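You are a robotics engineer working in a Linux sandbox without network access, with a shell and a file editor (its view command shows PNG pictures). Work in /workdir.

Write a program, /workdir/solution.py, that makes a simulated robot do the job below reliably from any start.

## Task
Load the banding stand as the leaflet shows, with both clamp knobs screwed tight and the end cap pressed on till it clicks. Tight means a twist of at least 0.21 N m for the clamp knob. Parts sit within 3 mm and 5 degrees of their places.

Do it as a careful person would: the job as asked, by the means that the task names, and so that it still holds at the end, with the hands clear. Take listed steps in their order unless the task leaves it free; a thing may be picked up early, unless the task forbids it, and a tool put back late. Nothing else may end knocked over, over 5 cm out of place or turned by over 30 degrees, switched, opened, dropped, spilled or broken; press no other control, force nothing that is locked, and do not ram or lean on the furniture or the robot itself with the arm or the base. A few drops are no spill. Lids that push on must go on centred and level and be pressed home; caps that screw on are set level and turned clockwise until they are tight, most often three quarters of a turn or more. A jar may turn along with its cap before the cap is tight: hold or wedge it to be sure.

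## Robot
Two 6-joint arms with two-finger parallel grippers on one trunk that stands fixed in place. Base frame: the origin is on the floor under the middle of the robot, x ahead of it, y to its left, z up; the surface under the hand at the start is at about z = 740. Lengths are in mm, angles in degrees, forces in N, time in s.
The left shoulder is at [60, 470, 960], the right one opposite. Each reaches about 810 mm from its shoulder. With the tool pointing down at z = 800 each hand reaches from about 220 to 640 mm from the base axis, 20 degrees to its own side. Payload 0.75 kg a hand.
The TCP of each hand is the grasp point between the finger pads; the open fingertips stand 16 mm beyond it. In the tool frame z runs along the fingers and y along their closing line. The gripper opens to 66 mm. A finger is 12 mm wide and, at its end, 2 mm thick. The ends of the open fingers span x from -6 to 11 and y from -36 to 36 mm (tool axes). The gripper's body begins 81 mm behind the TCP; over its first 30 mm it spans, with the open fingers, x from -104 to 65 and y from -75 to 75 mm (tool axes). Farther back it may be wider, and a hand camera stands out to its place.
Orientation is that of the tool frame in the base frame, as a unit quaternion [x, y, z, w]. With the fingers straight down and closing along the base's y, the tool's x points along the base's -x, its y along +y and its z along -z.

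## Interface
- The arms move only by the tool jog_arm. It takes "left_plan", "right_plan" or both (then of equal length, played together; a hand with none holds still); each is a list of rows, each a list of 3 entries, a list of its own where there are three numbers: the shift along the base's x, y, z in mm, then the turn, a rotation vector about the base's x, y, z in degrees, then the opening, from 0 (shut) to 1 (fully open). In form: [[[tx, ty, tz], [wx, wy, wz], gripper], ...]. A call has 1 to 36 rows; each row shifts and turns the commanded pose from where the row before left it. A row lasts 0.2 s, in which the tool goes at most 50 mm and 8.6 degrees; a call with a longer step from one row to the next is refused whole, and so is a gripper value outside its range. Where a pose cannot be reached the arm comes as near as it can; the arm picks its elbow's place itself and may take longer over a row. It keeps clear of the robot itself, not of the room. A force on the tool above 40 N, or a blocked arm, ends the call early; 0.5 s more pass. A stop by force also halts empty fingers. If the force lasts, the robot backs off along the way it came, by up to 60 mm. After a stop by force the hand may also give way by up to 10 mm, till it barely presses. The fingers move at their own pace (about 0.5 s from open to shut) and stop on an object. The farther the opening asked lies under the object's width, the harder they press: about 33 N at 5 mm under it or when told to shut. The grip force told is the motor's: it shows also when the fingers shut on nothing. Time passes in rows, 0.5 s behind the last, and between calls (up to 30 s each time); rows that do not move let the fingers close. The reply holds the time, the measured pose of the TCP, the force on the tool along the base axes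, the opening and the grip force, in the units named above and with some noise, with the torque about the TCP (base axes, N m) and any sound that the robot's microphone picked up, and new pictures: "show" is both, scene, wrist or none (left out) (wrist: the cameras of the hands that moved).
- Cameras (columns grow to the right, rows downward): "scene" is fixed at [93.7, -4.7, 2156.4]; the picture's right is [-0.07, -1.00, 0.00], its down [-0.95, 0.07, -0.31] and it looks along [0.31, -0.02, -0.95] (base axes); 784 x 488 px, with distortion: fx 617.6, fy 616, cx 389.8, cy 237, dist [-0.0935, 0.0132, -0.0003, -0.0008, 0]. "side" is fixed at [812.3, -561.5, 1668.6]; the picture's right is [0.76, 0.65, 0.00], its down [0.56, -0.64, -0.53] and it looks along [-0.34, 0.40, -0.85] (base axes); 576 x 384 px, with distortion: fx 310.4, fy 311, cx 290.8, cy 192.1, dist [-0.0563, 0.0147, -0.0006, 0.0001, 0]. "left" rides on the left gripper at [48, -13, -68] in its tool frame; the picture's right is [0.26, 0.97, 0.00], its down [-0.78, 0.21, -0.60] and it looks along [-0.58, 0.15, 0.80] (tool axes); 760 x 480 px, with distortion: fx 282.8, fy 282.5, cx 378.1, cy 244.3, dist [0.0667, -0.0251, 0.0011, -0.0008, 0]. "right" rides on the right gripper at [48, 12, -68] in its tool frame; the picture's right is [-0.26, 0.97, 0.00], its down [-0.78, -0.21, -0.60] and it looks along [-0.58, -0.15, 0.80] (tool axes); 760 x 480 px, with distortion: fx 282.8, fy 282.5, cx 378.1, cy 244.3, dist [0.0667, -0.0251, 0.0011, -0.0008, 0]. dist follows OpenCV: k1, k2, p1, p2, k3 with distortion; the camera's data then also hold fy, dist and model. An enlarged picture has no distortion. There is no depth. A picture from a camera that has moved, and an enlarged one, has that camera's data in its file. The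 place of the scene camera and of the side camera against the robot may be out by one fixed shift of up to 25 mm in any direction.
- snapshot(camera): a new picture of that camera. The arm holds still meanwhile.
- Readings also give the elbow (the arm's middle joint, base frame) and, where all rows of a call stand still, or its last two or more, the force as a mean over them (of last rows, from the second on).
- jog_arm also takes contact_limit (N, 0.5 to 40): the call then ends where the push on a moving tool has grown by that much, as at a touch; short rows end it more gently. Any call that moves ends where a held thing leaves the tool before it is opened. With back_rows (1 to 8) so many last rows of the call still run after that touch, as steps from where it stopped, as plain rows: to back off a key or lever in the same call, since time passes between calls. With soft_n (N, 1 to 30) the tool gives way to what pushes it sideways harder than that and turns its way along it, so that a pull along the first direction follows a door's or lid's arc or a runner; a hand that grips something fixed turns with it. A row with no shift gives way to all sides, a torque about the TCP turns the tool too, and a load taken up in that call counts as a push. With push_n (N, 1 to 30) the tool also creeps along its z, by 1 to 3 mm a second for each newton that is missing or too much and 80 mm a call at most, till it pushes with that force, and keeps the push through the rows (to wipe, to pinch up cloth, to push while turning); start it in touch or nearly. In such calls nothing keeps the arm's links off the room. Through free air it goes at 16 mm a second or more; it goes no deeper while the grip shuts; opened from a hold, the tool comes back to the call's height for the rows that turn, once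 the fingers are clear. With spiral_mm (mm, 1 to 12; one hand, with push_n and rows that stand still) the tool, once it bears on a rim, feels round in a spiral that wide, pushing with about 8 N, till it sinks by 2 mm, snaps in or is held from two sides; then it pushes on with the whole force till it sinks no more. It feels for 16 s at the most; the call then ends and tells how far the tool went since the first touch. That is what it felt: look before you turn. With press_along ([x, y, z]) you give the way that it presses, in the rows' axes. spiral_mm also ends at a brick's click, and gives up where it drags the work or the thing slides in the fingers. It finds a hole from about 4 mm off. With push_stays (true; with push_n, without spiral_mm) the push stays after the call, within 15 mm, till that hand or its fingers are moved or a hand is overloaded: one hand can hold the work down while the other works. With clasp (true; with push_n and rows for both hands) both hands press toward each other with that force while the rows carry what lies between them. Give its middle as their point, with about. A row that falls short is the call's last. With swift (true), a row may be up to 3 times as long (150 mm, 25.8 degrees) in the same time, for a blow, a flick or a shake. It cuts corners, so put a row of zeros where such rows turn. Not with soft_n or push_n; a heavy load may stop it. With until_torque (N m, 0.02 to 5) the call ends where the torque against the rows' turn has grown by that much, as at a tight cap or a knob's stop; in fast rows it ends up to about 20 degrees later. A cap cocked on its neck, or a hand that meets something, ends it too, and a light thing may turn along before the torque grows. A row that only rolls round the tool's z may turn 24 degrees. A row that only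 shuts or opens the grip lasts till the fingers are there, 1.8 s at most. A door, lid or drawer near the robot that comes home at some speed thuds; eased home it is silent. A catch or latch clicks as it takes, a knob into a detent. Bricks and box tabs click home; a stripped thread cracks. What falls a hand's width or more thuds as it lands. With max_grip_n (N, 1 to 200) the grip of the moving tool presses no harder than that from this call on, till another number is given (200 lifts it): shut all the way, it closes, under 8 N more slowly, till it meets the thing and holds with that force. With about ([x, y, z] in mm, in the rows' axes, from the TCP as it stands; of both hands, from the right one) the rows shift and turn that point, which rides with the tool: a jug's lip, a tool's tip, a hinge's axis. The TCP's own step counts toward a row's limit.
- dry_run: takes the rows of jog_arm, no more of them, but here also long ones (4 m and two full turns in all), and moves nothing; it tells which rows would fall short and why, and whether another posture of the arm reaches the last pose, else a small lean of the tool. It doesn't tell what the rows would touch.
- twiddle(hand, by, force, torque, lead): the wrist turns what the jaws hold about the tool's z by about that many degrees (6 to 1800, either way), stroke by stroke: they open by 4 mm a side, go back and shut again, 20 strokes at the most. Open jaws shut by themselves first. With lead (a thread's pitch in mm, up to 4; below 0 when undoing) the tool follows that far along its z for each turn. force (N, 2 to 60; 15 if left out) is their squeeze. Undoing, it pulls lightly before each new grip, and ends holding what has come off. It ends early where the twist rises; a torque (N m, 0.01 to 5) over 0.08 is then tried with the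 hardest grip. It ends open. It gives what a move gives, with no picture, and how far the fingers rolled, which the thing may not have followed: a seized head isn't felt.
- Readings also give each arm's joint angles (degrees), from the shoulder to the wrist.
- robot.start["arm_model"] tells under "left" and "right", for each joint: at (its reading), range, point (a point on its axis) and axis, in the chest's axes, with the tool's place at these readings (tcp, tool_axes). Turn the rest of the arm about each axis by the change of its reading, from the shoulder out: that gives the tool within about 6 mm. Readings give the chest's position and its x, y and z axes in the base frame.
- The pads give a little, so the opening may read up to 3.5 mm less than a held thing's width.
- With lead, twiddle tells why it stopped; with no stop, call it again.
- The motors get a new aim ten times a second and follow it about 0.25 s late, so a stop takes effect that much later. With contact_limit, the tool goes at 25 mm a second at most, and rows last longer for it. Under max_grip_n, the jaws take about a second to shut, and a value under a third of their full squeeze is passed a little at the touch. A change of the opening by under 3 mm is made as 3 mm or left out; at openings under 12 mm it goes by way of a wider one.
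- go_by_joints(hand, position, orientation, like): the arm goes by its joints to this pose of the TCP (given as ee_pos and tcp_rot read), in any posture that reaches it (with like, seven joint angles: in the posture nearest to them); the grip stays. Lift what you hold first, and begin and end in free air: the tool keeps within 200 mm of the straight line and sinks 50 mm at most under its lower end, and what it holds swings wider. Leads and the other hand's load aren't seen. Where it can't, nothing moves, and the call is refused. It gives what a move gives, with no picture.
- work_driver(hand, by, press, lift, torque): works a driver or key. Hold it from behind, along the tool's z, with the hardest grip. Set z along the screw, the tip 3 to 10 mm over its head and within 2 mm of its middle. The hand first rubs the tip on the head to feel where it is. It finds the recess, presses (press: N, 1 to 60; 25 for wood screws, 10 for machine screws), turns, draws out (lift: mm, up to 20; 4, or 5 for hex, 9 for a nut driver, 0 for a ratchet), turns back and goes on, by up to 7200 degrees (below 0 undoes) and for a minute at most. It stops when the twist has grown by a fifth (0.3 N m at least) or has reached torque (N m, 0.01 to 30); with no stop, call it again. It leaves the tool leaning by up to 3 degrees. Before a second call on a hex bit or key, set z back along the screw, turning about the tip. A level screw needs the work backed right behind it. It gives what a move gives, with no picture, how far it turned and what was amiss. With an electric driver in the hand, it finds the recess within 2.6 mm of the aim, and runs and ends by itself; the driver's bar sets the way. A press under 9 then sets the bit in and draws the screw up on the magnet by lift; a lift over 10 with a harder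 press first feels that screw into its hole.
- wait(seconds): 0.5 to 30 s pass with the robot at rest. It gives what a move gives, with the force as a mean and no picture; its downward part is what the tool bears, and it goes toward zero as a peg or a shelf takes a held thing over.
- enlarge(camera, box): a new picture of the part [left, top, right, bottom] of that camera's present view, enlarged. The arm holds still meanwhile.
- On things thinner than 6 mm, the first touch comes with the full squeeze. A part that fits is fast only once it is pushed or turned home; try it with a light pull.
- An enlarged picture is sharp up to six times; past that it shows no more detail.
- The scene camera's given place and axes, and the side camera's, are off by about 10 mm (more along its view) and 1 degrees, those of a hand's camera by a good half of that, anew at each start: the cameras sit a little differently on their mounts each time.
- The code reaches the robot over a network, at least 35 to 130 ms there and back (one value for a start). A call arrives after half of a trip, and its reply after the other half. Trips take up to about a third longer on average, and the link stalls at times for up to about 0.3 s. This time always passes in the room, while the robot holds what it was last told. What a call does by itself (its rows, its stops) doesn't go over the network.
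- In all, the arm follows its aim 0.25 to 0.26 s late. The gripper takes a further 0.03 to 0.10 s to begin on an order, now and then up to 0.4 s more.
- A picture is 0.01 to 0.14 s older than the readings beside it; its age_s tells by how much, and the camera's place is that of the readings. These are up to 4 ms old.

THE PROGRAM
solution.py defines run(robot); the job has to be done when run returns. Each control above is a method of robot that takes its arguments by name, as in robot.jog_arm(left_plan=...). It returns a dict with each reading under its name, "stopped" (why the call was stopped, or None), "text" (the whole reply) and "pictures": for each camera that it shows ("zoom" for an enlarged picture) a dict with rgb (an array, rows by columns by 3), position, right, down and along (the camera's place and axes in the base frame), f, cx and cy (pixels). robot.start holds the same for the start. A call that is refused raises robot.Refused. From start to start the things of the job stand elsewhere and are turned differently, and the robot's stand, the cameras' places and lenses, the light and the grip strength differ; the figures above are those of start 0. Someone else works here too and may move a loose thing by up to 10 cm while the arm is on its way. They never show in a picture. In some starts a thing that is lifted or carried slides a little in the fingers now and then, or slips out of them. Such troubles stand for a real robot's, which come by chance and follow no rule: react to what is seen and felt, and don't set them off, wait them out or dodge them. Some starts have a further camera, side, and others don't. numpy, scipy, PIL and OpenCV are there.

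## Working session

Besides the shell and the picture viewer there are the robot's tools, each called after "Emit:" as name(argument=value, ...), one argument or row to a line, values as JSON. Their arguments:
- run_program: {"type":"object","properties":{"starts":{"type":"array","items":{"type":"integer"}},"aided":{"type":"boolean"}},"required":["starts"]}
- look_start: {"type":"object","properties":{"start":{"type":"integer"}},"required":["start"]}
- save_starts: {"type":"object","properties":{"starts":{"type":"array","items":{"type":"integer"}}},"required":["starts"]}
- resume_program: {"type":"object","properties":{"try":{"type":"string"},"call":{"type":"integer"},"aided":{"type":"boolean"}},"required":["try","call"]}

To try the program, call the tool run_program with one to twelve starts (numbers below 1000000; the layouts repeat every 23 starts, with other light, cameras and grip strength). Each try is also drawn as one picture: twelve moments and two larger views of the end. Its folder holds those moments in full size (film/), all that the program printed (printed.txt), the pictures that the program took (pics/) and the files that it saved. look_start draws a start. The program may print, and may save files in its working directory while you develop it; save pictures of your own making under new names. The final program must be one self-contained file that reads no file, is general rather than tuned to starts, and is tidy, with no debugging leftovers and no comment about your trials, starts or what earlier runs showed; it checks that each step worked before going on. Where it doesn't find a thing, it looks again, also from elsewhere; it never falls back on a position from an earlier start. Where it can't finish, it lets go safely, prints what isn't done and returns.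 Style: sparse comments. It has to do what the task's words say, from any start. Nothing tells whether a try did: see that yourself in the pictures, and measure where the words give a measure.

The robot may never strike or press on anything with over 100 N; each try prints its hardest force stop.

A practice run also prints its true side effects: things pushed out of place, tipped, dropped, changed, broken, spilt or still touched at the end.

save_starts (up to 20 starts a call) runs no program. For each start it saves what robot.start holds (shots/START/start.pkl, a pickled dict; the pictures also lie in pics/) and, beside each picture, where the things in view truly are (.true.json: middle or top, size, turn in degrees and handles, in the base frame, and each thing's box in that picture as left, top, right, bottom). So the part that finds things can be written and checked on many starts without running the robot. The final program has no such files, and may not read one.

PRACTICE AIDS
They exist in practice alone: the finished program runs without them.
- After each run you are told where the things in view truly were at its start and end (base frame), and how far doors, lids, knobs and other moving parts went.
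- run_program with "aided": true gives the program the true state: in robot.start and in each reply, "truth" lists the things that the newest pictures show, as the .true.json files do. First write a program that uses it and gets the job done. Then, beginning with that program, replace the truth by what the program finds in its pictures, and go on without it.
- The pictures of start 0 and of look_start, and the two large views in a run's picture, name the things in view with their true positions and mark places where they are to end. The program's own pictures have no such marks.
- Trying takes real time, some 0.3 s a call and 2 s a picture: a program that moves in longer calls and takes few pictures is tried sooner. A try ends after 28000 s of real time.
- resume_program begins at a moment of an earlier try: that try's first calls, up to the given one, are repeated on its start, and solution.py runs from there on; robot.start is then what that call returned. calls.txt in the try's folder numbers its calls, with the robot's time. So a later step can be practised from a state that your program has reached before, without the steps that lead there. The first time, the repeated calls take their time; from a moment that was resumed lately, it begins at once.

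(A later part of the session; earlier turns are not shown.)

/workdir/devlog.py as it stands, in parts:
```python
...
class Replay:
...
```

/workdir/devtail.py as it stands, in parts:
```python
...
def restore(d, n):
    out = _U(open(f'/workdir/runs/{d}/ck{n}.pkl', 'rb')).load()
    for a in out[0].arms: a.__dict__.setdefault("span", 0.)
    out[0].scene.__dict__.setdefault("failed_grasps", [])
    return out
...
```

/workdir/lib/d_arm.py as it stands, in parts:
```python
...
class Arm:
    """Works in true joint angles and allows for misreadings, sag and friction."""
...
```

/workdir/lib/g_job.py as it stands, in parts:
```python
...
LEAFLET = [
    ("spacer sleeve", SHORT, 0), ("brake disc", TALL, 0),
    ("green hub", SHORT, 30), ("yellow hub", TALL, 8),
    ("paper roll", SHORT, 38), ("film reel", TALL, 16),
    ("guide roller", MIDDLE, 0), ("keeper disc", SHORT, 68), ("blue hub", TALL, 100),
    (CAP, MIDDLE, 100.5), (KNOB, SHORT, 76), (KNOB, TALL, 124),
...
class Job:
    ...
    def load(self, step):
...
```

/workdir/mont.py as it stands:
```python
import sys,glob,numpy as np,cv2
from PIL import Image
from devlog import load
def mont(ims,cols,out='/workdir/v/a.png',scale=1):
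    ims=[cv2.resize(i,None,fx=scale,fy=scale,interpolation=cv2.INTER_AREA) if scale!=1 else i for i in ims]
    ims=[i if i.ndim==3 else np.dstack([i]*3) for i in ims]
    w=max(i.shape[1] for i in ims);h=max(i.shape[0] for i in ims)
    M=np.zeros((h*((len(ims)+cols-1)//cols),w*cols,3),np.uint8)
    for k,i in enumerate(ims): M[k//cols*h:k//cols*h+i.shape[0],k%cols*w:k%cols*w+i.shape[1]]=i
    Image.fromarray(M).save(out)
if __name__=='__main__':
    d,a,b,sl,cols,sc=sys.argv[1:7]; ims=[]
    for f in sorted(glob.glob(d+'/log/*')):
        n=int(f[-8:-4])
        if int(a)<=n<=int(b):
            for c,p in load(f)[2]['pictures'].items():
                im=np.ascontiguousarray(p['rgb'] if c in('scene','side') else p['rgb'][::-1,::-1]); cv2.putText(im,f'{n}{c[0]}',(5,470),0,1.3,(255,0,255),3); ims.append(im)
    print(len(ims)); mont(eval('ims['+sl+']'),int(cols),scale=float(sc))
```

```bash
cd /workdir && python - <<'EOF'
from mont import mont
import numpy as np, cv2
from PIL import Image
ims=[]
for n in ['276_left','279_right','282_right','288_right','304_right','328_right']:
    im=np.ascontiguousarray(np.array(Image.open(f'runs/048_start6010/pics/{n}.png').convert('RGB'))[::-1,::-1]); cv2.putText(im,n,(5,470),0,1.0,(255,0,255),2); ims.append(im)
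mont(ims,2,scale=0.9)
EOF
cat lib/c_vision.py
```

```text
# ---------------------------------------------------------------- pictures and outline fitting

class Unknown:
    def __init__(self, spread):
        self.spread = np.array(spread, float)
        self.x = np.zeros(len(spread))


class Body:
    """A shape at an adjustable pose, given in the base frame or, while held, in the tool frame."""

    def __init__(self, shape, pose, spread=(30, 30, 0.1, 0.05, 0.05, 5), name="", held=False):
        self.shape, self.name, self.held, self.fast = shape, name, held, False
        self.place(pose, spread)

    def place(self, pose, spread=None):
        self.origin = pose
        self.change = Unknown(self.change.spread if spread is None else spread)

    def locate(self):
        x = self.change.x
        return shift(*x[:3]) @ turn_about(apply(self.origin, self.shape.middle), x[3:]) @ self.origin

    pose = property(locate)

    @property
    def middle(self):
        return apply(self.origin, self.shape.middle) + self.change.x[:3]

    @property
    def tilt(self):
        return angle_between(self.pose[:3, 2], UP)


def camera_pose(picture):
    pose = shift(*picture["position"])
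    u, _, v = np.linalg.svd(np.array([picture[k] for k in ("right", "down", "along")], float).T)
    pose[:3, :3] = u @ v
    return pose


class View:
    """One picture of a hand camera."""

    def __init__(self, arm, picture):
        self.arm, self.fingers = arm, Fingers(arm.width)
        self.reading = solve_joints(arm.side, camera_pose(picture) @ inverse(arm.mount), arm.reading[4] < 0)
        self.load = gravity_load(arm.side, self.reading)
        self.slack = Unknown([0.4, 0.4, 0.4, 0.12, 0.12, 0.12])
        self.focal = np.array([picture["f"], picture.get("fy", picture["f"])])
        self.centre = np.array([picture["cx"], picture["cy"]])
        self.dist = np.array(picture.get("dist", np.zeros(5)), float)
        rgb = np.ascontiguousarray(picture["rgb"], np.uint8)
        self.size = np.array(rgb.shape[1::-1])
        self.hsv = cv2.cvtColor(cv2.GaussianBlur(rgb, (0, 0), 1.0), cv2.COLOR_RGB2HSV_FULL)
        tones = cv2.GaussianBlur(np.sqrt(rgb.astype(np.float32) + 12), (0, 0), 0.8) * 3000
        self.tones = tones.astype(np.uint16)
        gx, gy = cv2.Sobel(tones, -1, 1, 0, scale=0.125), cv2.Sobel(tones, -1, 0, 1, scale=0.125)
        xx, yy, xy = (cv2.transform(a * b, np.ones((1, 3))) for a, b in ((gx, gx), (gy, gy), (gx, gy)))
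        self.noise = math.sqrt(np.median(xx[::3, ::3])) * 1.15 + 12
        gain = 127 * self.strength(np.sqrt(xx + yy)) / (xx + yy + 1)
        self.edges = np.dstack([(xx - yy) * gain, 2 * xy * gain]).astype(np.int8)
        self.update()

    def strength(self, slope):
        excess = np.maximum(slope / self.noise - 1.5, 0)
        return excess / (excess + 3)

    def locate(self):
        x = self.slack.x
        tool = self.arm.forward(self.reading + self.arm.offset.x + self.arm.flex.x * self.load)
        return shift(*x[:3]) @ tool @ turn(*x[3:]) @ self.arm.lens()

    def update(self):
        self.pose, self.lens = self.locate(), self.arm.lens()
        self.tool = self.pose @ inverse(self.lens)

    def imagined_from(self, tool):
        view = copy.copy(self)
        view.tool, view.pose = tool, tool @ self.lens
        return view

    def distortion(self, x, y):
        k1, k2, p1, p2, k3 = self.dist
        r2 = np.minimum(x * x + y * y, 2.9)
        swell = r2 * (k1 + r2 * (k2 + r2 * k3))
        return x * swell + 2 * p1 * x * y + p2 * (r2 + 2 * x * x), y * swell + p1 * (r2 + 2 * y * y) + 2 * p2 * x * y

    def project(self, points, pose=None):
        pose = self.pose if pose is None else pose
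        local = (points - pose[:3, 3]) @ pose[:3, :3]
        depth = np.maximum(local[..., 2], 1e-3)
        x, y = np.clip(local[..., 0] / depth, -3, 3), np.clip(local[..., 1] / depth, -3, 3)
        dx, dy = self.distortion(x, y)
        return np.stack([x + dx, y + dy], -1) * self.focal + self.centre

    def ray(self, pixel):
        seen = ideal = (np.asarray(pixel) - self.centre) / self.focal
        for _ in range(10):
            ideal = seen - self.distortion(*ideal)
        return unit([*ideal, 1])

    def inside(self, pixels, margin=4):
        return ((pixels > margin) & (pixels < self.size - 1 - margin)).all(-1)

    def sample(self, image, pixels):
        at = np.clip(np.rint(pixels).astype(int), 0, self.size - 1)
        return image[at[..., 1], at[..., 0]]

    def coloured(self, hsv, colour, slack=1.0):
        hue, tolerance, pale, vivid, dark, bright = colour
        s, v, level = hsv[..., 1], hsv[..., 2], self.arm.level
        hues = np.abs(wrap(np.arange(256) * 360 / 256 - hue)) <= tolerance * slack
        return hues[hsv[..., 0]] & (s >= 255 * pale / slack) & (s <= 255 * vivid * slack) \
            & (v >= min(dark * level, 235) / slack) & (v <= bright * level * slack)

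    def likeness(self, pixels, colour):
        """1 where the colour shows, less where sheen, shade or tinted light alters it."""
        hsv = self.sample(self.hsv, pixels)
        return 0.4 * self.coloured(hsv, colour) + 0.6 * self.coloured(hsv, colour, 1.45)

    def clear_area(self):
        mask = np.ones(self.size[::-1], np.uint8)
        for piece in self.fingers.pieces:
            shares = np.linspace(0, 1, 12)[:, None, None, None]
            points = (piece[:, None] * shares + piece * (1 - shares)).reshape(-1, 3)
            points = points[apply(inverse(self.lens), points)[:, 2] > 4]
            cv2.fillConvexPoly(mask, cv2.convexHull(self.project(points, self.lens).astype(np.int32)), 0)
        return cv2.erode(mask, np.ones((9, 9), np.uint8), borderValue=0) > 0


class Sighting:
    """The visible outline of a body in a view."""

    def __init__(self, view, body, others=(), spacing=4.0):
        self.view, self.body, self.others = view, body, others
        self.camera = view.lens if body.held else view.pose
        pose, eye = body.pose, self.camera[:3, 3]
        self.scale = view.focal[0] / norm(body.middle - eye)
        lines = body.shape.outline(apply(inverse(pose), eye), spacing / self.scale)
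        shown = self.shows(apply(pose, lines[:, :3]))
        self.share, self.count, self.length = shown.mean(), int(shown.sum()), len(lines) / self.scale
        self.points = apply(pose, lines[shown, :3])
        self.pixels = view.project(self.points, self.camera)
        along = unit(view.project(self.points + 0.05 * lines[shown, 3:] @ pose[:3, :3].T, self.camera) - self.pixels)
        self.normals = np.stack([-along[:, 1], along[:, 0]], 1)
        self.facing = np.stack([along[:, 1] ** 2 - along[:, 0] ** 2, -2 * along.prod(1)], 1)
        self.flow = (view.project(self.points + 0.05 * np.eye(3)[:, None], self.camera) - self.pixels) / 0.05

    def shows(self, points):
        view, body = self.view, self.body
        shown = view.inside(view.project(points, self.camera))
        if isinstance(body.shape, Fingers) or not shown.any():
            return shown
        parent = view.tool if body.held else np.eye(4)
        points, eye = apply(parent, points), view.pose[:3, 3]
        shown &= ~view.fingers.hides(apply(inverse(view.tool), points), view.lens[:3, 3], 1.0)
        here = apply(parent, body.middle) - eye
        for other in self.others:
            frame = view.tool if other.held else np.eye(4)
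            there = apply(frame, other.middle) - eye
            overlap = 1.2 * (body.shape.extent / norm(here) + other.shape.extent / norm(there))
            if other is not body and norm(here / norm(here) - there / norm(there)) < overlap:
                local = inverse(frame @ other.pose)
                shown &= ~other.shape.hides(apply(local, points), apply(local, eye), 0.6 if other.held else -0.5)
        return shown

    def find_edges(self, reach):
        """Distance along each normal to the likeliest edge, and that edge's strength."""
        step = max(0.5, reach / 6)
        offsets = np.arange(-int((2.2 * reach + 2) / step), int((2.2 * reach + 2) / step) + 1) * step
        across = self.pixels[:, None] + offsets[:, None] * self.normals[:, None]
        aside = 1.5 * self.normals[:, None, ::-1] * [1, -1]
        tones = sum(cv2.remap(self.view.tones, (across + k * aside).astype(np.float32), None, cv2.INTER_CUBIC,
                              borderMode=cv2.BORDER_REPLICATE) / np.float32(3) for k in (-1, 0, 1))
        slope = np.linalg.norm(tones[:, 2:] - tones[:, :-2], axis=-1) / (2 * step)
        before, here, after, offsets = slope[:, :-2], slope[:, 1:-1], slope[:, 2:], offsets[2:-2]
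        strength = self.view.strength(here) * ((here > before) & (here >= after))
        best = np.arange(self.count), (strength * np.exp(-0.5 * (offsets / reach) ** 2)).argmax(1)
        bend = np.minimum(before[best] - 2 * here[best] + after[best], -1e-6)
        return offsets[best[1]] + step * np.clip(0.5 * (before[best] - after[best]) / bend, -0.5, 0.5), strength[best]

    def support(self, strict=False):
        """The share of the outline that lies on edges; if strict, not on straight ones that run on past the body."""
        view, tolerance = self.view, math.hypot(0.8, 0.3 * self.scale)
        miss, strength = self.find_edges(1.5 * tolerance)
        found = unit(view.sample(view.edges, self.pixels + miss[:, None] * self.normals))
        parallel = np.clip((found * self.facing).sum(1) * 2 - 0.8, 0, 1)
        on_edge = np.minimum(strength * 1.6, 1) * parallel * np.exp(-0.5 * (miss / tolerance) ** 2)
        if not strict:
            return float(on_edge.mean())
        steps = np.array(list(itertools.product((-2, 2), np.linspace(-0.15, 0.15, 5)))) * self.body.shape.extent
        beyond = self.pixels + self.scale * np.tensordot(steps, [self.normals[:, ::-1] * [1, -1], self.normals], 1)
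        edges = view.sample(view.edges, beyond) / 127
        alike = np.linalg.norm(edges, axis=-1) * np.clip((unit(edges) * self.facing).sum(-1) * 4 - 2.8, 0, 1)
        runs_on = np.clip(1.6 * alike.max(0) / (strength + 0.05) - 0.4, 0, 1)
        crowding = np.exp(-((self.pixels[:, None] - self.pixels) ** 2).sum(-1) / 8).sum(1)
        return 1.15 * float(np.average(on_edge * (1 - runs_on), weights=1 / crowding))

    def colour_share(self):
        shape, pose = self.body.shape, self.body.pose
        skin = shape.skin(shape.extent / 4)
        points = apply(pose, skin[~shape.hides(skin, apply(inverse(pose), self.camera[:3, 3]))])
        pixels = self.view.project(points[self.shows(points)], self.camera)
        return self.view.likeness(pixels, shape.colour).sum() / max(len(pixels), 1)

    def shifted_support(self, shifts):
        pixels = self.pixels + np.tensordot(shifts, self.flow, 1)
        return (self.view.sample(self.view.edges, pixels) * self.facing).sum((1, 2)) / (127 * self.count)


def sightings_of(pairs, others=(), spacing=4.0):
    return [s for s in (Sighting(view, body, others, spacing) for view, body in pairs) if s.count >= 8]


def fit_outlines(pairs, unknowns, reaches, others=()):
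    """Adjusts the unknowns until the outlines lie on picture edges, sought within each reach in turn."""
    ends = np.cumsum([len(u.x) for u in unknowns])
    stiffness = 1 / np.concatenate([u.spread for u in unknowns]) ** 2

    def twists(locate, depends):
        out = np.zeros((6, ends[-1]))
        for unknown, end in zip(unknowns, ends):
            if unknown in depends:
                back = inverse(locate())
                for i in range(len(unknown.x)):
                    unknown.x[i] += 1e-4
                    d = locate() @ back / 1e-4
                    unknown.x[i] -= 1e-4
                    out[:, end - len(unknown.x) + i] = *d[:3, 3], d[2, 1], d[0, 2], d[1, 0]
        return out

    for reach in reaches:
        terms, cameras = [], {}
        bodies = {body: twists(body.locate, [body.change]) for body in {body for _, body in pairs}}
        for s in sightings_of(pairs, others):
            view, arm, held = s.view, s.view.arm, s.body.held
            if (view, held) not in cameras:
                cameras[view, held] = twists(arm.lens if held else view.locate, [*arm.errors, arm.eye, view.slack])
            pixels = max(1.3, reach * s.scale)
            miss, strength = s.find_edges(pixels)
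            pull = (s.flow * s.normals).sum(-1).T
            weight = strength * min(1, 60 / s.count) / (0.5 + (0.25 * s.scale) ** 2)
            terms.append((np.hstack([pull, np.cross(s.points, pull)]), bodies[s.body] - cameras[view, held],
                          miss, weight, 0.5 * pixels))
        x = np.concatenate([u.x for u in unknowns])
        step = np.zeros_like(x)
        for power in (1, 1, 2, 2):
            normal, gradient = np.diag(stiffness), -stiffness * x
            for slope, twist, miss, weight, width in terms:
                weighted = slope.T * weight / (1 + ((slope @ (twist @ step) - miss) / width) ** 2) ** power
                normal += twist.T @ (weighted @ slope @ twist)
                gradient += twist.T @ (weighted @ miss)
            step = np.linalg.solve(normal, gradient)
        for unknown, end in zip(unknowns, ends):
            unknown.x += step[end - len(unknown.x):end]
        for view in {view for view, _ in pairs}:
            view.update()


Match = collections.namedtuple("Match", "body quality merit")
NO_MATCH = Match(None, 0.0, 0.0)


def match(body, views, others, by_colour=True, evidence=0.1):
    """How well the views bear a body out: its quality from 0 to 1, and a merit that favours a rich outline."""
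    seen = sightings_of([(view, body) for view in views], others)
    weights = np.array([s.share for s in seen])
    if weights.sum() < 0.1:
        return NO_MATCH
    strict = by_colour and body.shape.extent < 20
    quality, length = np.average([(s.support(strict), s.length) for s in seen], 0, weights)
    quality *= min(1.0, weights.sum() / evidence)
    if body.shape is SHAPES["spacer sleeve"]:
        quality *= 1.15  # it mirrors the table, which hides some of its edges
    if by_colour and body.shape.colour:
        quality *= min(1.0, 0.3 + 1.4 * np.average([s.colour_share() for s in seen], weights=weights))
    return Match(body, quality, quality * math.sqrt(length))


def best_match(matches):
    return max(matches, key=lambda found: found.merit, default=NO_MATCH)


def slide_to_edges(body, views, reach, others=(), step=1.5):
    """Shifts a body, level or else along the finger pads, to where most of its outline meets edges."""
    ticks = np.arange(-reach, reach + 0.01, step)
    shifts = np.array(list(itertools.product(ticks, ticks, [0.0])))[:, [0, 2, 1] if body.held else [0, 1, 2]]
    seen = sightings_of([(view, body) for view in views], others, 5.0)
    if not seen:
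        return 0.0
    score = sum(s.share * s.shifted_support(shifts) for s in seen) / (sum(s.share for s in seen) + 0.2)
    body.place(shift(*shifts[score.argmax()]) @ body.pose)
    return score.max()


def best_views(views, point, count, others=()):
    screens = [(other.shape, inverse(other.pose)) for other in others
               if isinstance(other.shape, Round) and not other.held and norm(other.middle - point) < 200]

    def worth(view):
        pixel, eye = view.project(point), view.pose[:3, 3]
        covered = view.fingers.hides(apply(inverse(view.tool), [point]), view.lens[:3, 3], 2.0)[0] \
            or any(shape.hides(apply(local, [point]), apply(local, eye), -3.0)[0] for shape, local in screens)
        return 0.0 if covered or not view.inside(pixel, 15) else 1 / norm(point - eye)
    rated = sorted(((worth(view), view) for view in views), key=lambda pair: -pair[0])
    return [view for value, view in rated[:count] if value > 0]


# ---------------------------------------------------------------- calibration

WORK_LOW, WORK_HIGH = np.array([230.0, -700.0]), np.array([750.0, 700.0])
LANDMARKS = "brake disc", "yellow hub", "blue hub", "green hub", "guide roller", "paper roll", "keeper disc"


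def table_grid(step, z):
    x, y = (np.arange(low, high, step) for low, high in zip(WORK_LOW, WORK_HIGH))
    return np.stack([*np.meshgrid(x, y, indexing="ij"), np.full((len(x), len(y)), z)], -1)


def table_level(views):
    values = []
    for view in views:
        pixels = view.project(table_grid(15, TABLE)[5:-5, 12:-12])
        values.append(view.sample(view.hsv, pixels)[view.sample(view.clear_area, pixels)][:, 2])
    return float(np.median(np.concatenate(values)))


def calibrate_lens(arm, views):
    """Finds how the camera sits on the hand from the dark outline of the fingers."""
    pairs = [(view, Body(view.fingers, np.eye(4), held=True)) for view in views if view.fingers.width > 15]
    ticks = np.arange(-18, 18.1, 1.5)
    shifts, score = np.array(list(itertools.product(ticks, repeat=3))), 0
    for view, body in pairs[::2]:
        lines = body.shape.outline(None, 3.0)
        shade = cv2.GaussianBlur(np.log(view.tones.mean(2, dtype=np.float32)), (0, 0), 2.5)
        slope = np.dstack([-cv2.Sobel(shade, -1, 0, 1), cv2.Sobel(shade, -1, 1, 0)]) / 8
        along = unit(view.project(lines[:, :3] + lines[:, 3:], arm.mount) - view.project(lines[:, :3], arm.mount))
        pixels = view.project(lines[:, :3] - shifts[:, None], arm.mount)
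        score += np.tanh((view.sample(slope, pixels) * along).sum(-1) / 0.025).mean(1)
    arm.eye.x[:3] = shifts[score.argmax()]
    for view in views:
        view.update()
    fit_outlines(pairs, [arm.eye], [1.2, 0.8, 0.5, 0.4])
    for view in views:
        view.update()


def colour_spots(view, shape):
    """Directions, in the camera's frame, of the patches that have a part's colour and size."""
    mask = view.coloured(view.hsv, shape.colour).astype(np.uint8)
    clear, spots = view.clear_area, []
    size = math.sqrt(shape.radius ** 2 * 0.75 + shape.radius * shape.height * 0.3)
    for contour in cv2.findContours(cv2.medianBlur(mask, 3), cv2.RETR_EXTERNAL, cv2.CHAIN_APPROX_NONE)[0]:
        m = cv2.moments(cv2.convexHull(contour))
        if m["m00"] < 40 or view.sample(clear, contour[:, 0]).mean() < 0.9:
            continue
        ray = view.ray([m["m10"] / m["m00"], m["m01"] / m["m00"]])
        way = view.pose[:3, :3] @ ray
        distance = (TABLE + 8 + shape.height / 2 - view.pose[2, 3]) / min(way[2], -0.01)
        point = view.pose[:3, 3] + way * distance
        radius = math.sqrt(m["m00"] / math.pi * ray[2] ** 3) * distance / view.focal[0]
        if 0.65 < radius / size < 1.4 and np.all((point[:2] > WORK_LOW) & (point[:2] < WORK_HIGH)):
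            spots.append((view, ray, point))
    return spots


def calibrate_by_colours(arms, views):
    """A first estimate of the joints' misreadings, from coloured parts seen in many views."""
    def miss(spot, point):
        view, ray, _ = spot
        return (view.pose[:3, :3] @ ray - unit(point - view.pose[:3, 3])) / DEG

    marks, groups = [], []
    for name in LANDMARKS:
        spots = [spot for view in views for spot in colour_spots(view, SHAPES[name])]
        group = max(([s for s in spots if norm(miss(s, spot[2])) < 10] for spot in spots), key=len, default=[])
        if len(group) >= 3:
            marks.append(np.median([s[2] for s in group], 0))
            groups.append(group)
    if len(marks) < 3:
        raise Trouble("too few parts in sight to calibrate the arms")

    def residuals(x):
        for arm, offset in zip(arms, x[:12].reshape(2, 6)):
            arm.offset.x = offset.copy()
        for view in views:
            view.update()
        moves = x[12:].reshape(-1, 3)
        misses = [miss(spot, mark + move) / 0.5 for mark, move, group in zip(marks, moves, groups) for spot in group]
        return np.concatenate([*misses, *(arm.offset.x / arm.offset.spread for arm in arms), *(moves / [60, 60, 4])])

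    x = np.zeros(12 + 3 * len(marks))
    for loss, scale in (("soft_l1", 3.0), ("cauchy", 2.0)):
        x = least_squares(residuals, x, loss=loss, f_scale=scale, x_scale=[1] * 12 + [8] * (len(x) - 12), max_nfev=10).x
    residuals(x)
```

View /workdir/v/a.png

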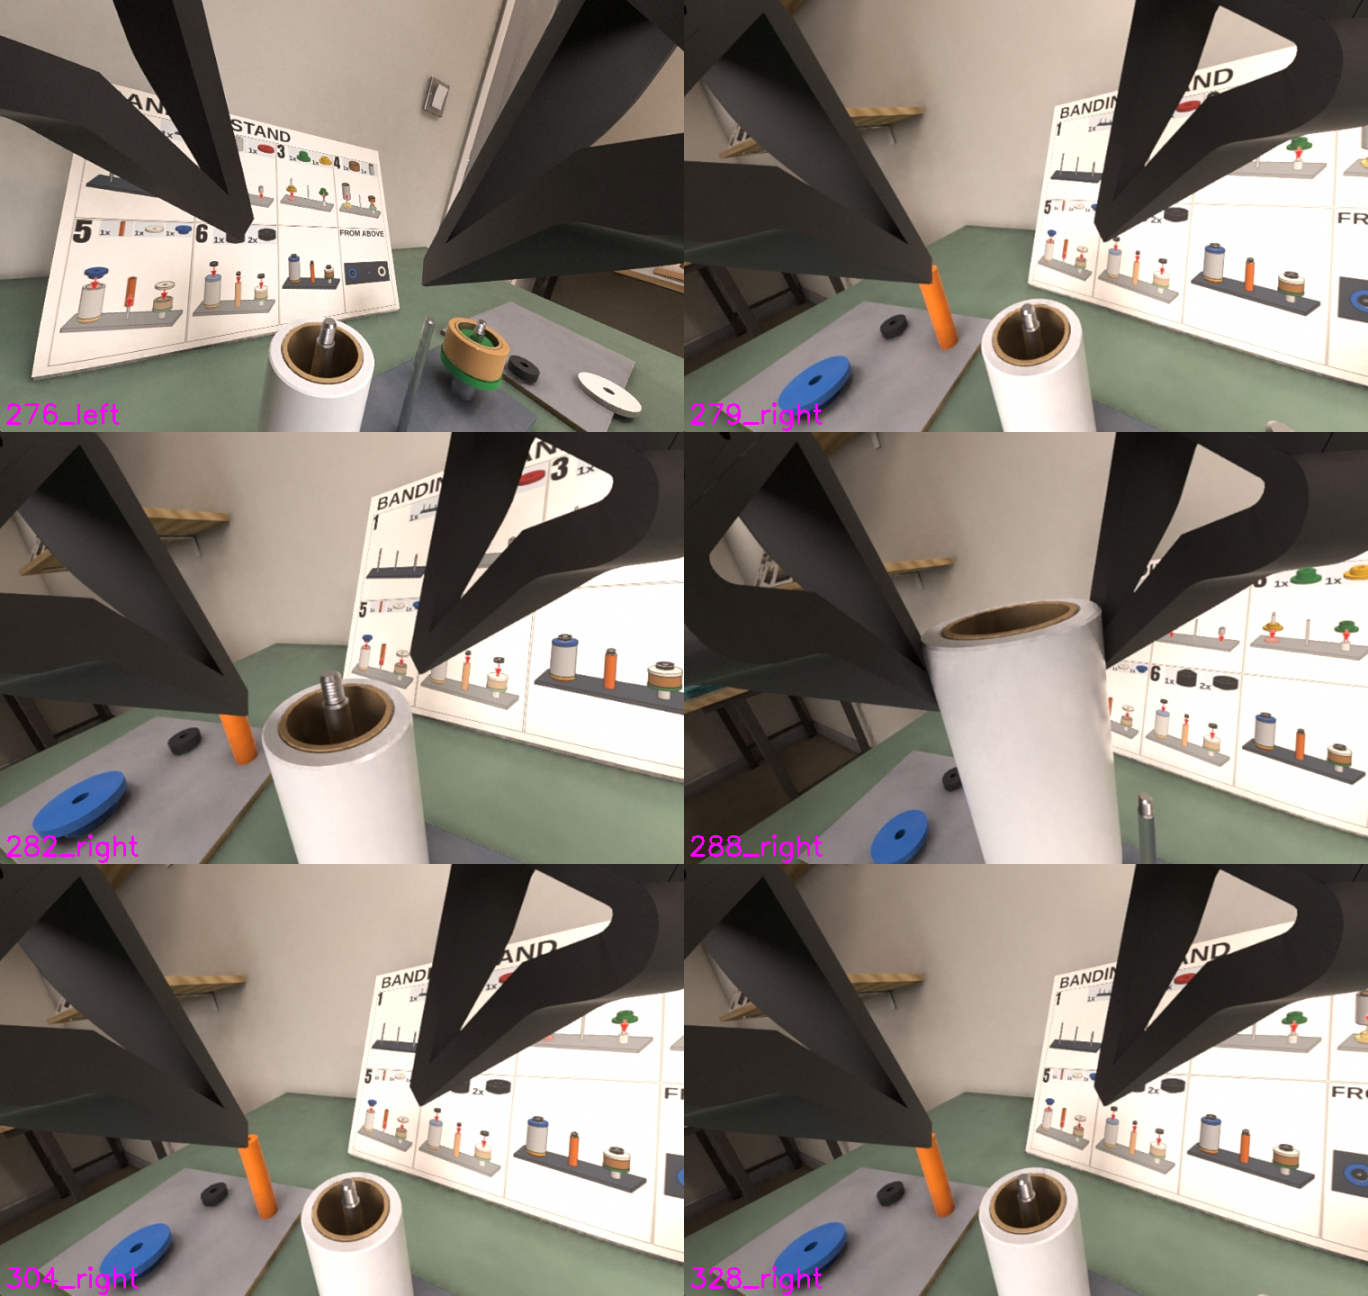

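```bash
cd /workdir && python mont.py runs/049_start6002 310 322 ":6" 3 0.7; cat t45.py; cat dev.py | head -60
```

```text
6
import dev,sys
from dev import *
d,n,last=sys.argv[1],int(sys.argv[2]),int(sys.argv[3])
dev._R=R=Replay('runs/'+d,n); dev._LOG=open('/dev/null','w')
dev.checkpoint=lambda *a:None
job,_=restore(d,n)
F=Arm.follow
def follow(s,path,rest=0,touching=False,**o):
    q0=s.q; r=F(s,path,rest,touching,**o)
    if path and not touching: print(R.n,'ci' if o.get('contact_limit')==16 else '  ','q',path[-1].round(),'err',s.q-path[-1],'last',path[-1]-path[max(0,len(path)-3)],'exc',np.abs(np.array(path)-q0).max(0).round(1),'tool',(s.tool-s.forward(path[-1]))[:3,3].round(1))
    if R.n>=last: raise End
    return r
Arm.follow=follow
try: job.load(LEAFLET[len(job.scene.loaded)])
except End as e: print(e)
import glob,json,time,sys,os
os.environ['OMP_NUM_THREADS']=os.environ['OPENBLAS_NUM_THREADS']='1'
for _f in sorted(glob.glob('/workdir/lib/*.py')): exec(compile(open(_f).read(),_f,'exec'))
from devlog import *
exec(open("/workdir/devtail.py").read())
from mont import mont
cv2.setNumThreads(1)
np.set_printoptions(precision=2,suppress=True,linewidth=200)
def rgb_of(v): return ((v.tones/3000.)**2-12).clip(0,255).astype(np.uint8)
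def overlay(v,bodies,k=1,crop=None,others=None,gamma=.75):
    im=cv2.resize((255*(rgb_of(v)/255)**gamma).astype(np.uint8),None,fx=k,fy=k,interpolation=cv2.INTER_CUBIC)
    for b in bodies:
        for u in Sighting(v,b,bodies if others is None else others).pixels: cv2.circle(im,tuple(np.rint((u+.5)*k-.5).astype(int)),1 if k>1 else 0,(255,0,255),-1)
    if crop is not None:
        u=(v.project(crop[0])*k).astype(int); w=crop[1]; im=cv2.getRectSubPix(im,(2*w,2*w),tuple(map(float,u)))
    return np.ascontiguousarray(im[::-1,::-1])
def survey_data(d,last=56):
    R=Replay(d); arms={h:Arm(R,h) for h in SHOULDER}; views=[]; T={}
    for n in range(3,last):
        nm,k,r=load(f'{d}/log/{n:04d}.pkl')
        if 'left_ee_pos' in r:
            for a in arms.values(): a.note(r)
        for t in r.get('truth',[]): T[t['name'],tuple(np.round(np.array(t['centre'])/20))]=t
        for c,p in r['pictures'].items():
            if c in arms: views.append(View(arms[c],p))
    return list(arms.values()),views,list(T.values())
def err(b,T):
    name=b.name or ('stand base' if b.shape is STAND else 'hub board')
    t=min((t for t in T if all(w in t['name'] for w in name.split())),key=lambda t:norm(t['centre'][:2]-b.middle[:2]))
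    return b.middle-t['centre'],(b.tilt-t['tilt'] if b.name else wrap(heading(b.pose[:3,0])-t['yaw']))
Place.hold=lambda s,arm,ob,lean:s.hold_with(arm,ob,grasp_pose(s.part.name,lean),grip_for(s.part.name,lean).width)
```

View /workdir/v/a.png

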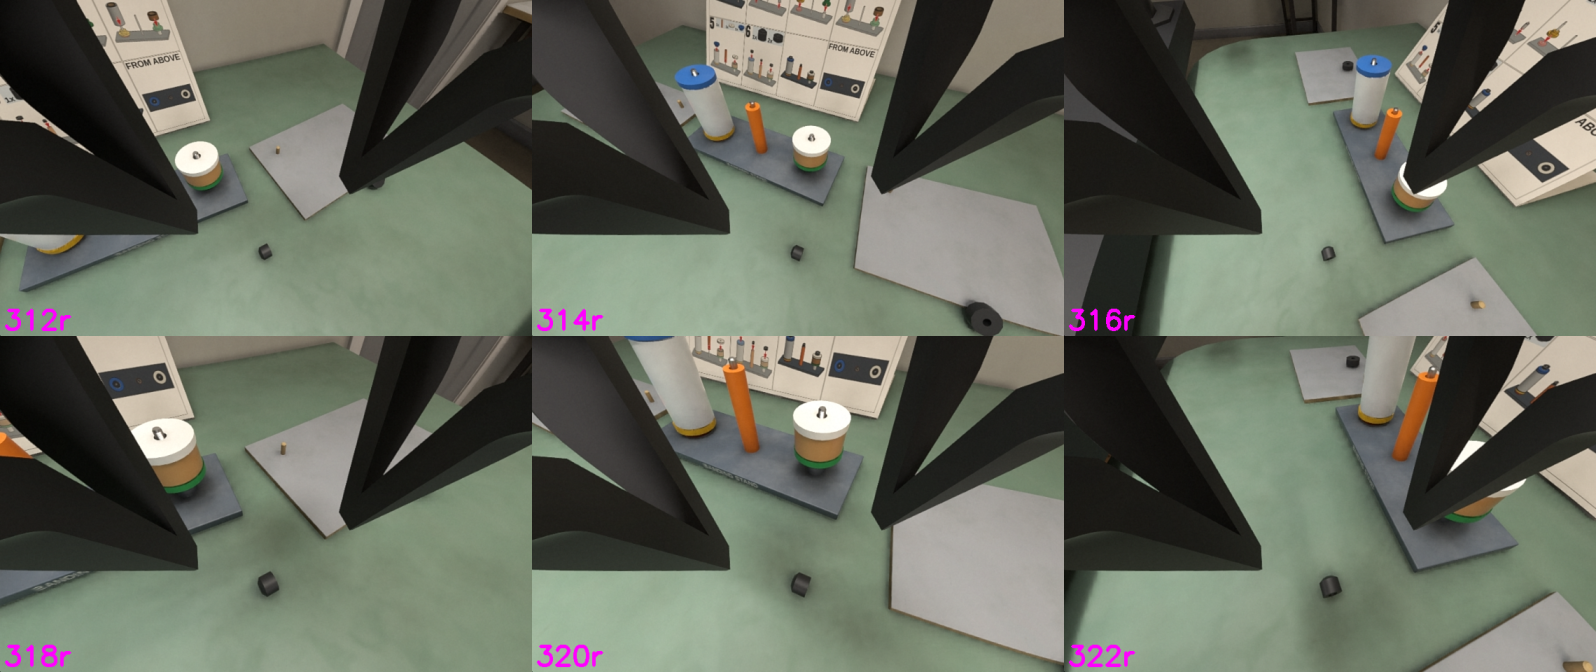

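```bash
cd /workdir && cat > t51.py <<'EOF'
import dev,sys
from dev import *
d,n,last=sys.argv[1],int(sys.argv[2]),int(sys.argv[3])
dev._R=R=Replay('runs/'+d,n); dev._LOG=sys.stdout
dev.checkpoint=lambda *a:None
job,_=restore(d,n)
M=dev.match
def match(body,views,others,by_colour=True,evidence=.1):
    f=M(body,views,others,by_colour,evidence)
    if by_colour: print('   m',R.n,body.middle,body.pose[:3,2],round(f.quality,2),round(f.merit,1))
    return f
dev.match=match
F=Arm.follow
def follow(s,*a,**o):
    if R.n>=last: raise End
    return F(s,*a,**o)
Arm.follow=follow
try: job.load(LEAFLET[len(job.scene.loaded)])
except End as e: print(e)
print([t for t in R.last['truth'] if 'cap' in t['name']])
EOF
python t51.py 049_start6002 310 322; cat lib/b_shapes.py | sed -n 1,140p
```

```text
   m 316 [ 391.8  -222.36  747.52] [-0.  0.  1.] 0.66 3.3
   m 316 [ 391.4  -222.71  747.47] [ 0. -0. -1.] 0.5 2.9
   m 316 [ 392.05 -221.68  749.19] [0.01 1.   0.03] 0.78 4.6
   m 316 [ 478.88 -224.71  748.98] [-1.   -0.   -0.04] 0.14 0.7
   m 316 [ 475.14 -225.62  762.97] [ 1.   -0.08  0.05] 0.1 0.6
316 LOOK_FOR end cap 230 3 0.78 (array([ 392.05, -221.68,  749.19]), 88)
   m 322 [ 391.37 -222.29  747.49] [-0.  0.  1.] 0.5 2.6
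   m 322 [ 390.8  -222.78  747.49] [ 0. -0. -1.] 0.39 2.2
   m 322 [ 390.52 -220.81  748.87] [ 0.99 -0.03  0.16] 0.42 2.4
   m 322 [ 376.46 -250.08  748.98] [ 0.91  0.4  -0.  ] 0.05 0.3
   m 322 [ 382.58 -260.61  747.5 ] [-0. -0.  1.] 0.04 0.2
   m 322 [ 392.08 -221.08  747.96] [-0.18 -0.21  0.96] 0.58 2.9
   m 322 [ 391.45 -223.64  751.41] [-0.14  0.39  0.91] 0.65 3.3
   m 322 [ 392.17 -221.13  747.25] [-0.17 -0.18  0.97] 0.58 2.9
   m 322 [ 391.85 -222.5   746.92] [-0.13  0.14  0.98] 0.65 3.3
   m 322 [ 391.46 -222.46  746.73] [-0.01  0.13  0.99] 0.62 3.1
   m 322 [ 391.51 -220.63  750.72] [-0.13 -0.5   0.86] 0.54 2.8
   m 322 [ 392.23 -221.79  746.91] [-0.18 -0.11  0.98] 0.6 3.0
   m 322 [ 391.79 -222.44  746.69] [-0.08  0.14  0.99] 0.63 3.2
   m 322 [ 391.96 -224.7   748.33] [ 0.16 -0.39 -0.91] 0.52 3.0
   m 322 [ 392.39 -221.28  747.05] [-0.24 -0.14  0.96] 0.56 2.8
322 LOOK_FOR end cap 130 3 0.5 (array([ 391.37, -222.29,  747.49]), 0)
322 plan end cap right 3.2 direct tilt 0 (0.3, 18, [44, 30, 115, -31, 28, 80]) (0.9, 18, [40, 47, 55, -3, 61, 11])

[{'name': 'end cap', 'centre': [393.0, -215.0, 749.0], 'size': [18.0, 18.0, 15.0], 'yaw': -175.0, 'tilt': 88, 'foot_top_z': [736.0, 761.0]}]
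# ---------------------------------------------------------------- shapes

def ring(radius, z, spacing):
    count = int(np.clip(2 * math.pi * radius / spacing, 8, 72))
    a = (np.arange(count) + 0.5) * 2 * math.pi / count
    c, s = np.cos(a), np.sin(a)
    return np.stack([radius * c, radius * s, 0 * a + z, -s, c, 0 * a], 1)


def segment(a, b, spacing):
    a, b = np.array(a, float), np.array(b, float)
    count = int(np.clip(norm(b - a) / spacing, 2, 48))
    points = a + (np.arange(count)[:, None] + 0.5) / count * (b - a)
    return np.hstack([points, np.tile(unit(b - a), (count, 1))])


def behind_hull(points, eye, planes, grow):
    start = points @ planes[:, :3].T + planes[:, 3] - grow
    rate = (eye - points) @ planes[:, :3].T + 1e-9
    cut = -start / rate
    return np.where(rate < 0, cut, 0).max(1, initial=0) < np.where(rate > 0, cut, 1).min(1, initial=1)


class Round:
    """A turned shape with its origin in the middle of its underside. Outlines are rows of point and tangent."""

    def __init__(self, profile, bore=0.0, colour=None, marks=()):
        self.profile, self.bore, self.colour = profile, bore, colour
        self.radius, self.height = np.max(profile, 0).astype(float)
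        self.middle = np.array([0, 0, self.height / 2])
        self.extent = math.hypot(self.radius, self.height / 2)
        self.rings = list(profile) + [(r, z) for r in (bore, *marks) if r for z in (0, self.height)]
        pairs = [(a, b) for a, b in zip(profile, profile[1:]) if b[1] > a[1]]
        self.walls = [(a[0], a[1], b[1]) for a, b in pairs if a[0] == b[0]]
        self.solids = np.array([(min(a[0], b[0]), a[1], b[1]) for a, b in pairs], float)
        self.flip = turn_about(self.middle, [180, 0, 0])
        self.reversible = np.allclose([(r, self.height - z) for r, z in profile[::-1]], profile)

    def hides(self, points, eye, grow=-0.15):
        radius, low, high = (self.solids + [grow, -grow, grow]).T[:, :, None]
        d = eye - points + 1e-7
        a, b = (d[:, :2] ** 2).sum(1), (points[:, :2] * d[:, :2]).sum(1)
        root = np.sqrt(np.maximum(b * b - a * ((points[:, :2] ** 2).sum(1) - radius ** 2), 0))
        u, v = (low - points[:, 2]) / d[:, 2], (high - points[:, 2]) / d[:, 2]
        enter = np.maximum((-b - root) / a, np.minimum(u, v)).clip(0)
        leave = np.minimum((-b + root) / a, np.maximum(u, v)).clip(None, 1)
        return (enter < leave).any(0)

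    def outline(self, eye, spacing):
        lines = [ring(r, z, spacing) for r, z in self.rings]
        for (r, low, high), sign in itertools.product(self.walls, (-1, 1)):
            if norm(eye[:2]) > r:
                a = heading(eye) * DEG + sign * math.acos(r / norm(eye[:2]))
                x, y = r * math.cos(a), r * math.sin(a)
                lines.append(segment([x, y, low], [x, y, high], spacing))
        lines = np.vstack(lines)
        return lines[~self.hides(lines[:, :3], eye)]

    def resting(self, rotation, spot):
        """The pose in which the shape, turned so, touches the level of a spot with its middle above it."""
        lowest = min(z * rotation[2, 2] - r * norm(rotation[2, :2]) for r, z in self.profile)
        return shift(*spot[:2] - apply(rotation, self.middle)[:2], spot[2] - lowest) @ rotation

    @functools.cache
    def skin(self, spacing):
        path = [(self.bore, 0), *self.profile, (self.bore, self.height)]
        spots = np.vstack([segment([*a, 0], [*b, 0], spacing) for a, b in zip(path, path[1:])])
        return np.vstack([ring(r, z, spacing)[:, :3] for r, z in spots[:, :2]])


class Dome(Round):
    """A cap with a blind bore, whose rounded top shows an edge only against what lies behind it."""

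    def __init__(self, profile, bore, colour):
        super().__init__(profile, 0.0, colour)
        self.rings = profile[:-1] + [(bore, 0)]

    def outline(self, eye, spacing):
        (wide, low), (narrow, high) = self.profile[-2:]
        crown = ring(narrow, high, spacing)
        sight = eye - crown[:, :3]
        slope = (crown[:, :2] * sight[:, :2]).sum(1) * (high - low) / narrow + (wide - narrow) * sight[:, 2]
        skyline = (slope * sight[:, 2] < 0) & ~self.hides(crown[:, :3], eye)
        return np.vstack([super().outline(eye, spacing), crown[skyline]])


class Slab:
    """A plate with upright pins."""
    colour = None

    def __init__(self, size, pins, bevel=0.0):
        self.half, self.height, self.edge = np.array(size[:2]) / 2, size[2], size[2] - bevel
        self.pins = [(pin, np.array([x, y, size[2]], float)) for pin, x, y in pins]
        self.corners = np.array([[-1, -1], [1, -1], [1, 1], [-1, 1]]) * self.half
        self.middle = np.array([0.0, 0.0, size[2]])
        self.extent = norm(self.half) + 20

    def with_pin(self, pin, at):
        slab = copy.copy(self)
        slab.pins = self.pins + [(pin, at)]
        return slab

    def hides(self, points, eye, grow=-0.15):
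        return np.any([pin.hides(points - at, eye - at, grow) for pin, at in self.pins], 0)

    def outline(self, eye, spacing):
        lines = []
        for a, b in zip(self.corners, np.roll(self.corners, -1, 0)):
            lines.append(segment([*a, self.edge], [*b, self.edge], 1.5 * spacing))
            if (eye[:2] - a) @ unit(a + b) > 0.25 * eye[2]:
                lines.append(segment([*a, 0], [*b, 0], 3 * spacing))
        for pin, at in self.pins:
            nearness = norm(eye - at - pin.middle) / norm(eye)
            lines.append(pin.outline(eye - at, spacing * nearness) + [*at, 0, 0, 0])
        lines = np.vstack(lines)
        return lines[~self.hides(lines[:, :3], eye)]

    def skin(self, spacing):
        sides = zip(self.corners, np.roll(self.corners, -1, 0))
        rim = [segment([*a, self.height], [*b, self.height], spacing)[:, :3] for a, b in sides]
        return np.vstack(rim + [pin.skin(spacing) + at for pin, at in self.pins])


def tube(radius, height, bore, colour, marks=()):
    return Round([(radius, 0), (radius, height)], bore, colour, marks)


def hub(height, colour):
    return Round([(29, 0), (29, 8), (18.3, 8), (18.3, height - 3), (15.3, height)], 5.5, colour)


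def threaded_post(length):
    return Round([(5, 0), (5, length - 12.5), (4, length - 11.5), (4, length - 1.3), (2.7, length)])


# hue, hue tolerance, saturation range, brightness range relative to the table
RED = (0, 12, 0.5, 1, 0.45, 9)
ORANGE = (24, 9, 0.62, 1, 0.5, 9)
TAN = (31, 10, 0.33, 0.62, 0.45, 9)
YELLOW = (45, 9, 0.48, 1, 0.6, 9)
```

```bash
cd /workdir && grep -h " width " runs/0[2-4]*/out.txt | awk '{printf "%s %.0f\n",$4,($3-$4)*2}' | sort -k1,1n -k2,2n | uniq -c | awk '{a[$2]=a[$2]" "$3/2":"$1} END{for(k in a) print k, a[k]}' | sort -n | cut -c1-200; for d in runs/0[2-4]*; do [ -d $d/log ] && [ -f $d/out.txt ] && grep -H "LOOK_FOR" $d/out.txt; done | awk '{print $3,$4,$5}' | sort | uniq -c; df -h . | tail -1; nproc
```

```text
18  -3.5:1 -1.5:13 -1:44
22  -3:2 -2.5:75 -2:22 -1.5:33 -1:41
30.0  -0.5:2
31.4  -3:162 -2.5:454 -2:121 -1.5:148 -1:285 -0.5:376 0:3
36.6  -2.5:4 -2:48 -1.5:86 -1:39
44  -2.5:18 -2:24 -1.5:12 -1:11
56  -3:5 -2.5:29 -2:27 -1.5:17 -1:34 -0.5:20
58  -3:20 -2.5:16 -2:20 -1.5:39 -1:41
      9 blue hub 130
      9 blue hub 230
      6 brake disc 130
      6 brake disc 230
     21 clamp knob 130
     11 clamp knob 230
      9 end cap 130
      7 end cap 230
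      9 film reel 130
      5 film reel 230
     28 green hub 130
     22 green hub 230
      2 guide roller 130
      2 guide roller 230
      3 keeper disc 130
      3 keeper disc 230
     11 paper roll 130
      9 paper roll 230
     34 spacer sleeve 130
     19 spacer sleeve 230
     10 yellow hub 130
     10 yellow hub 230
/dev/vda        252G   19G   63G  23% /
2
```

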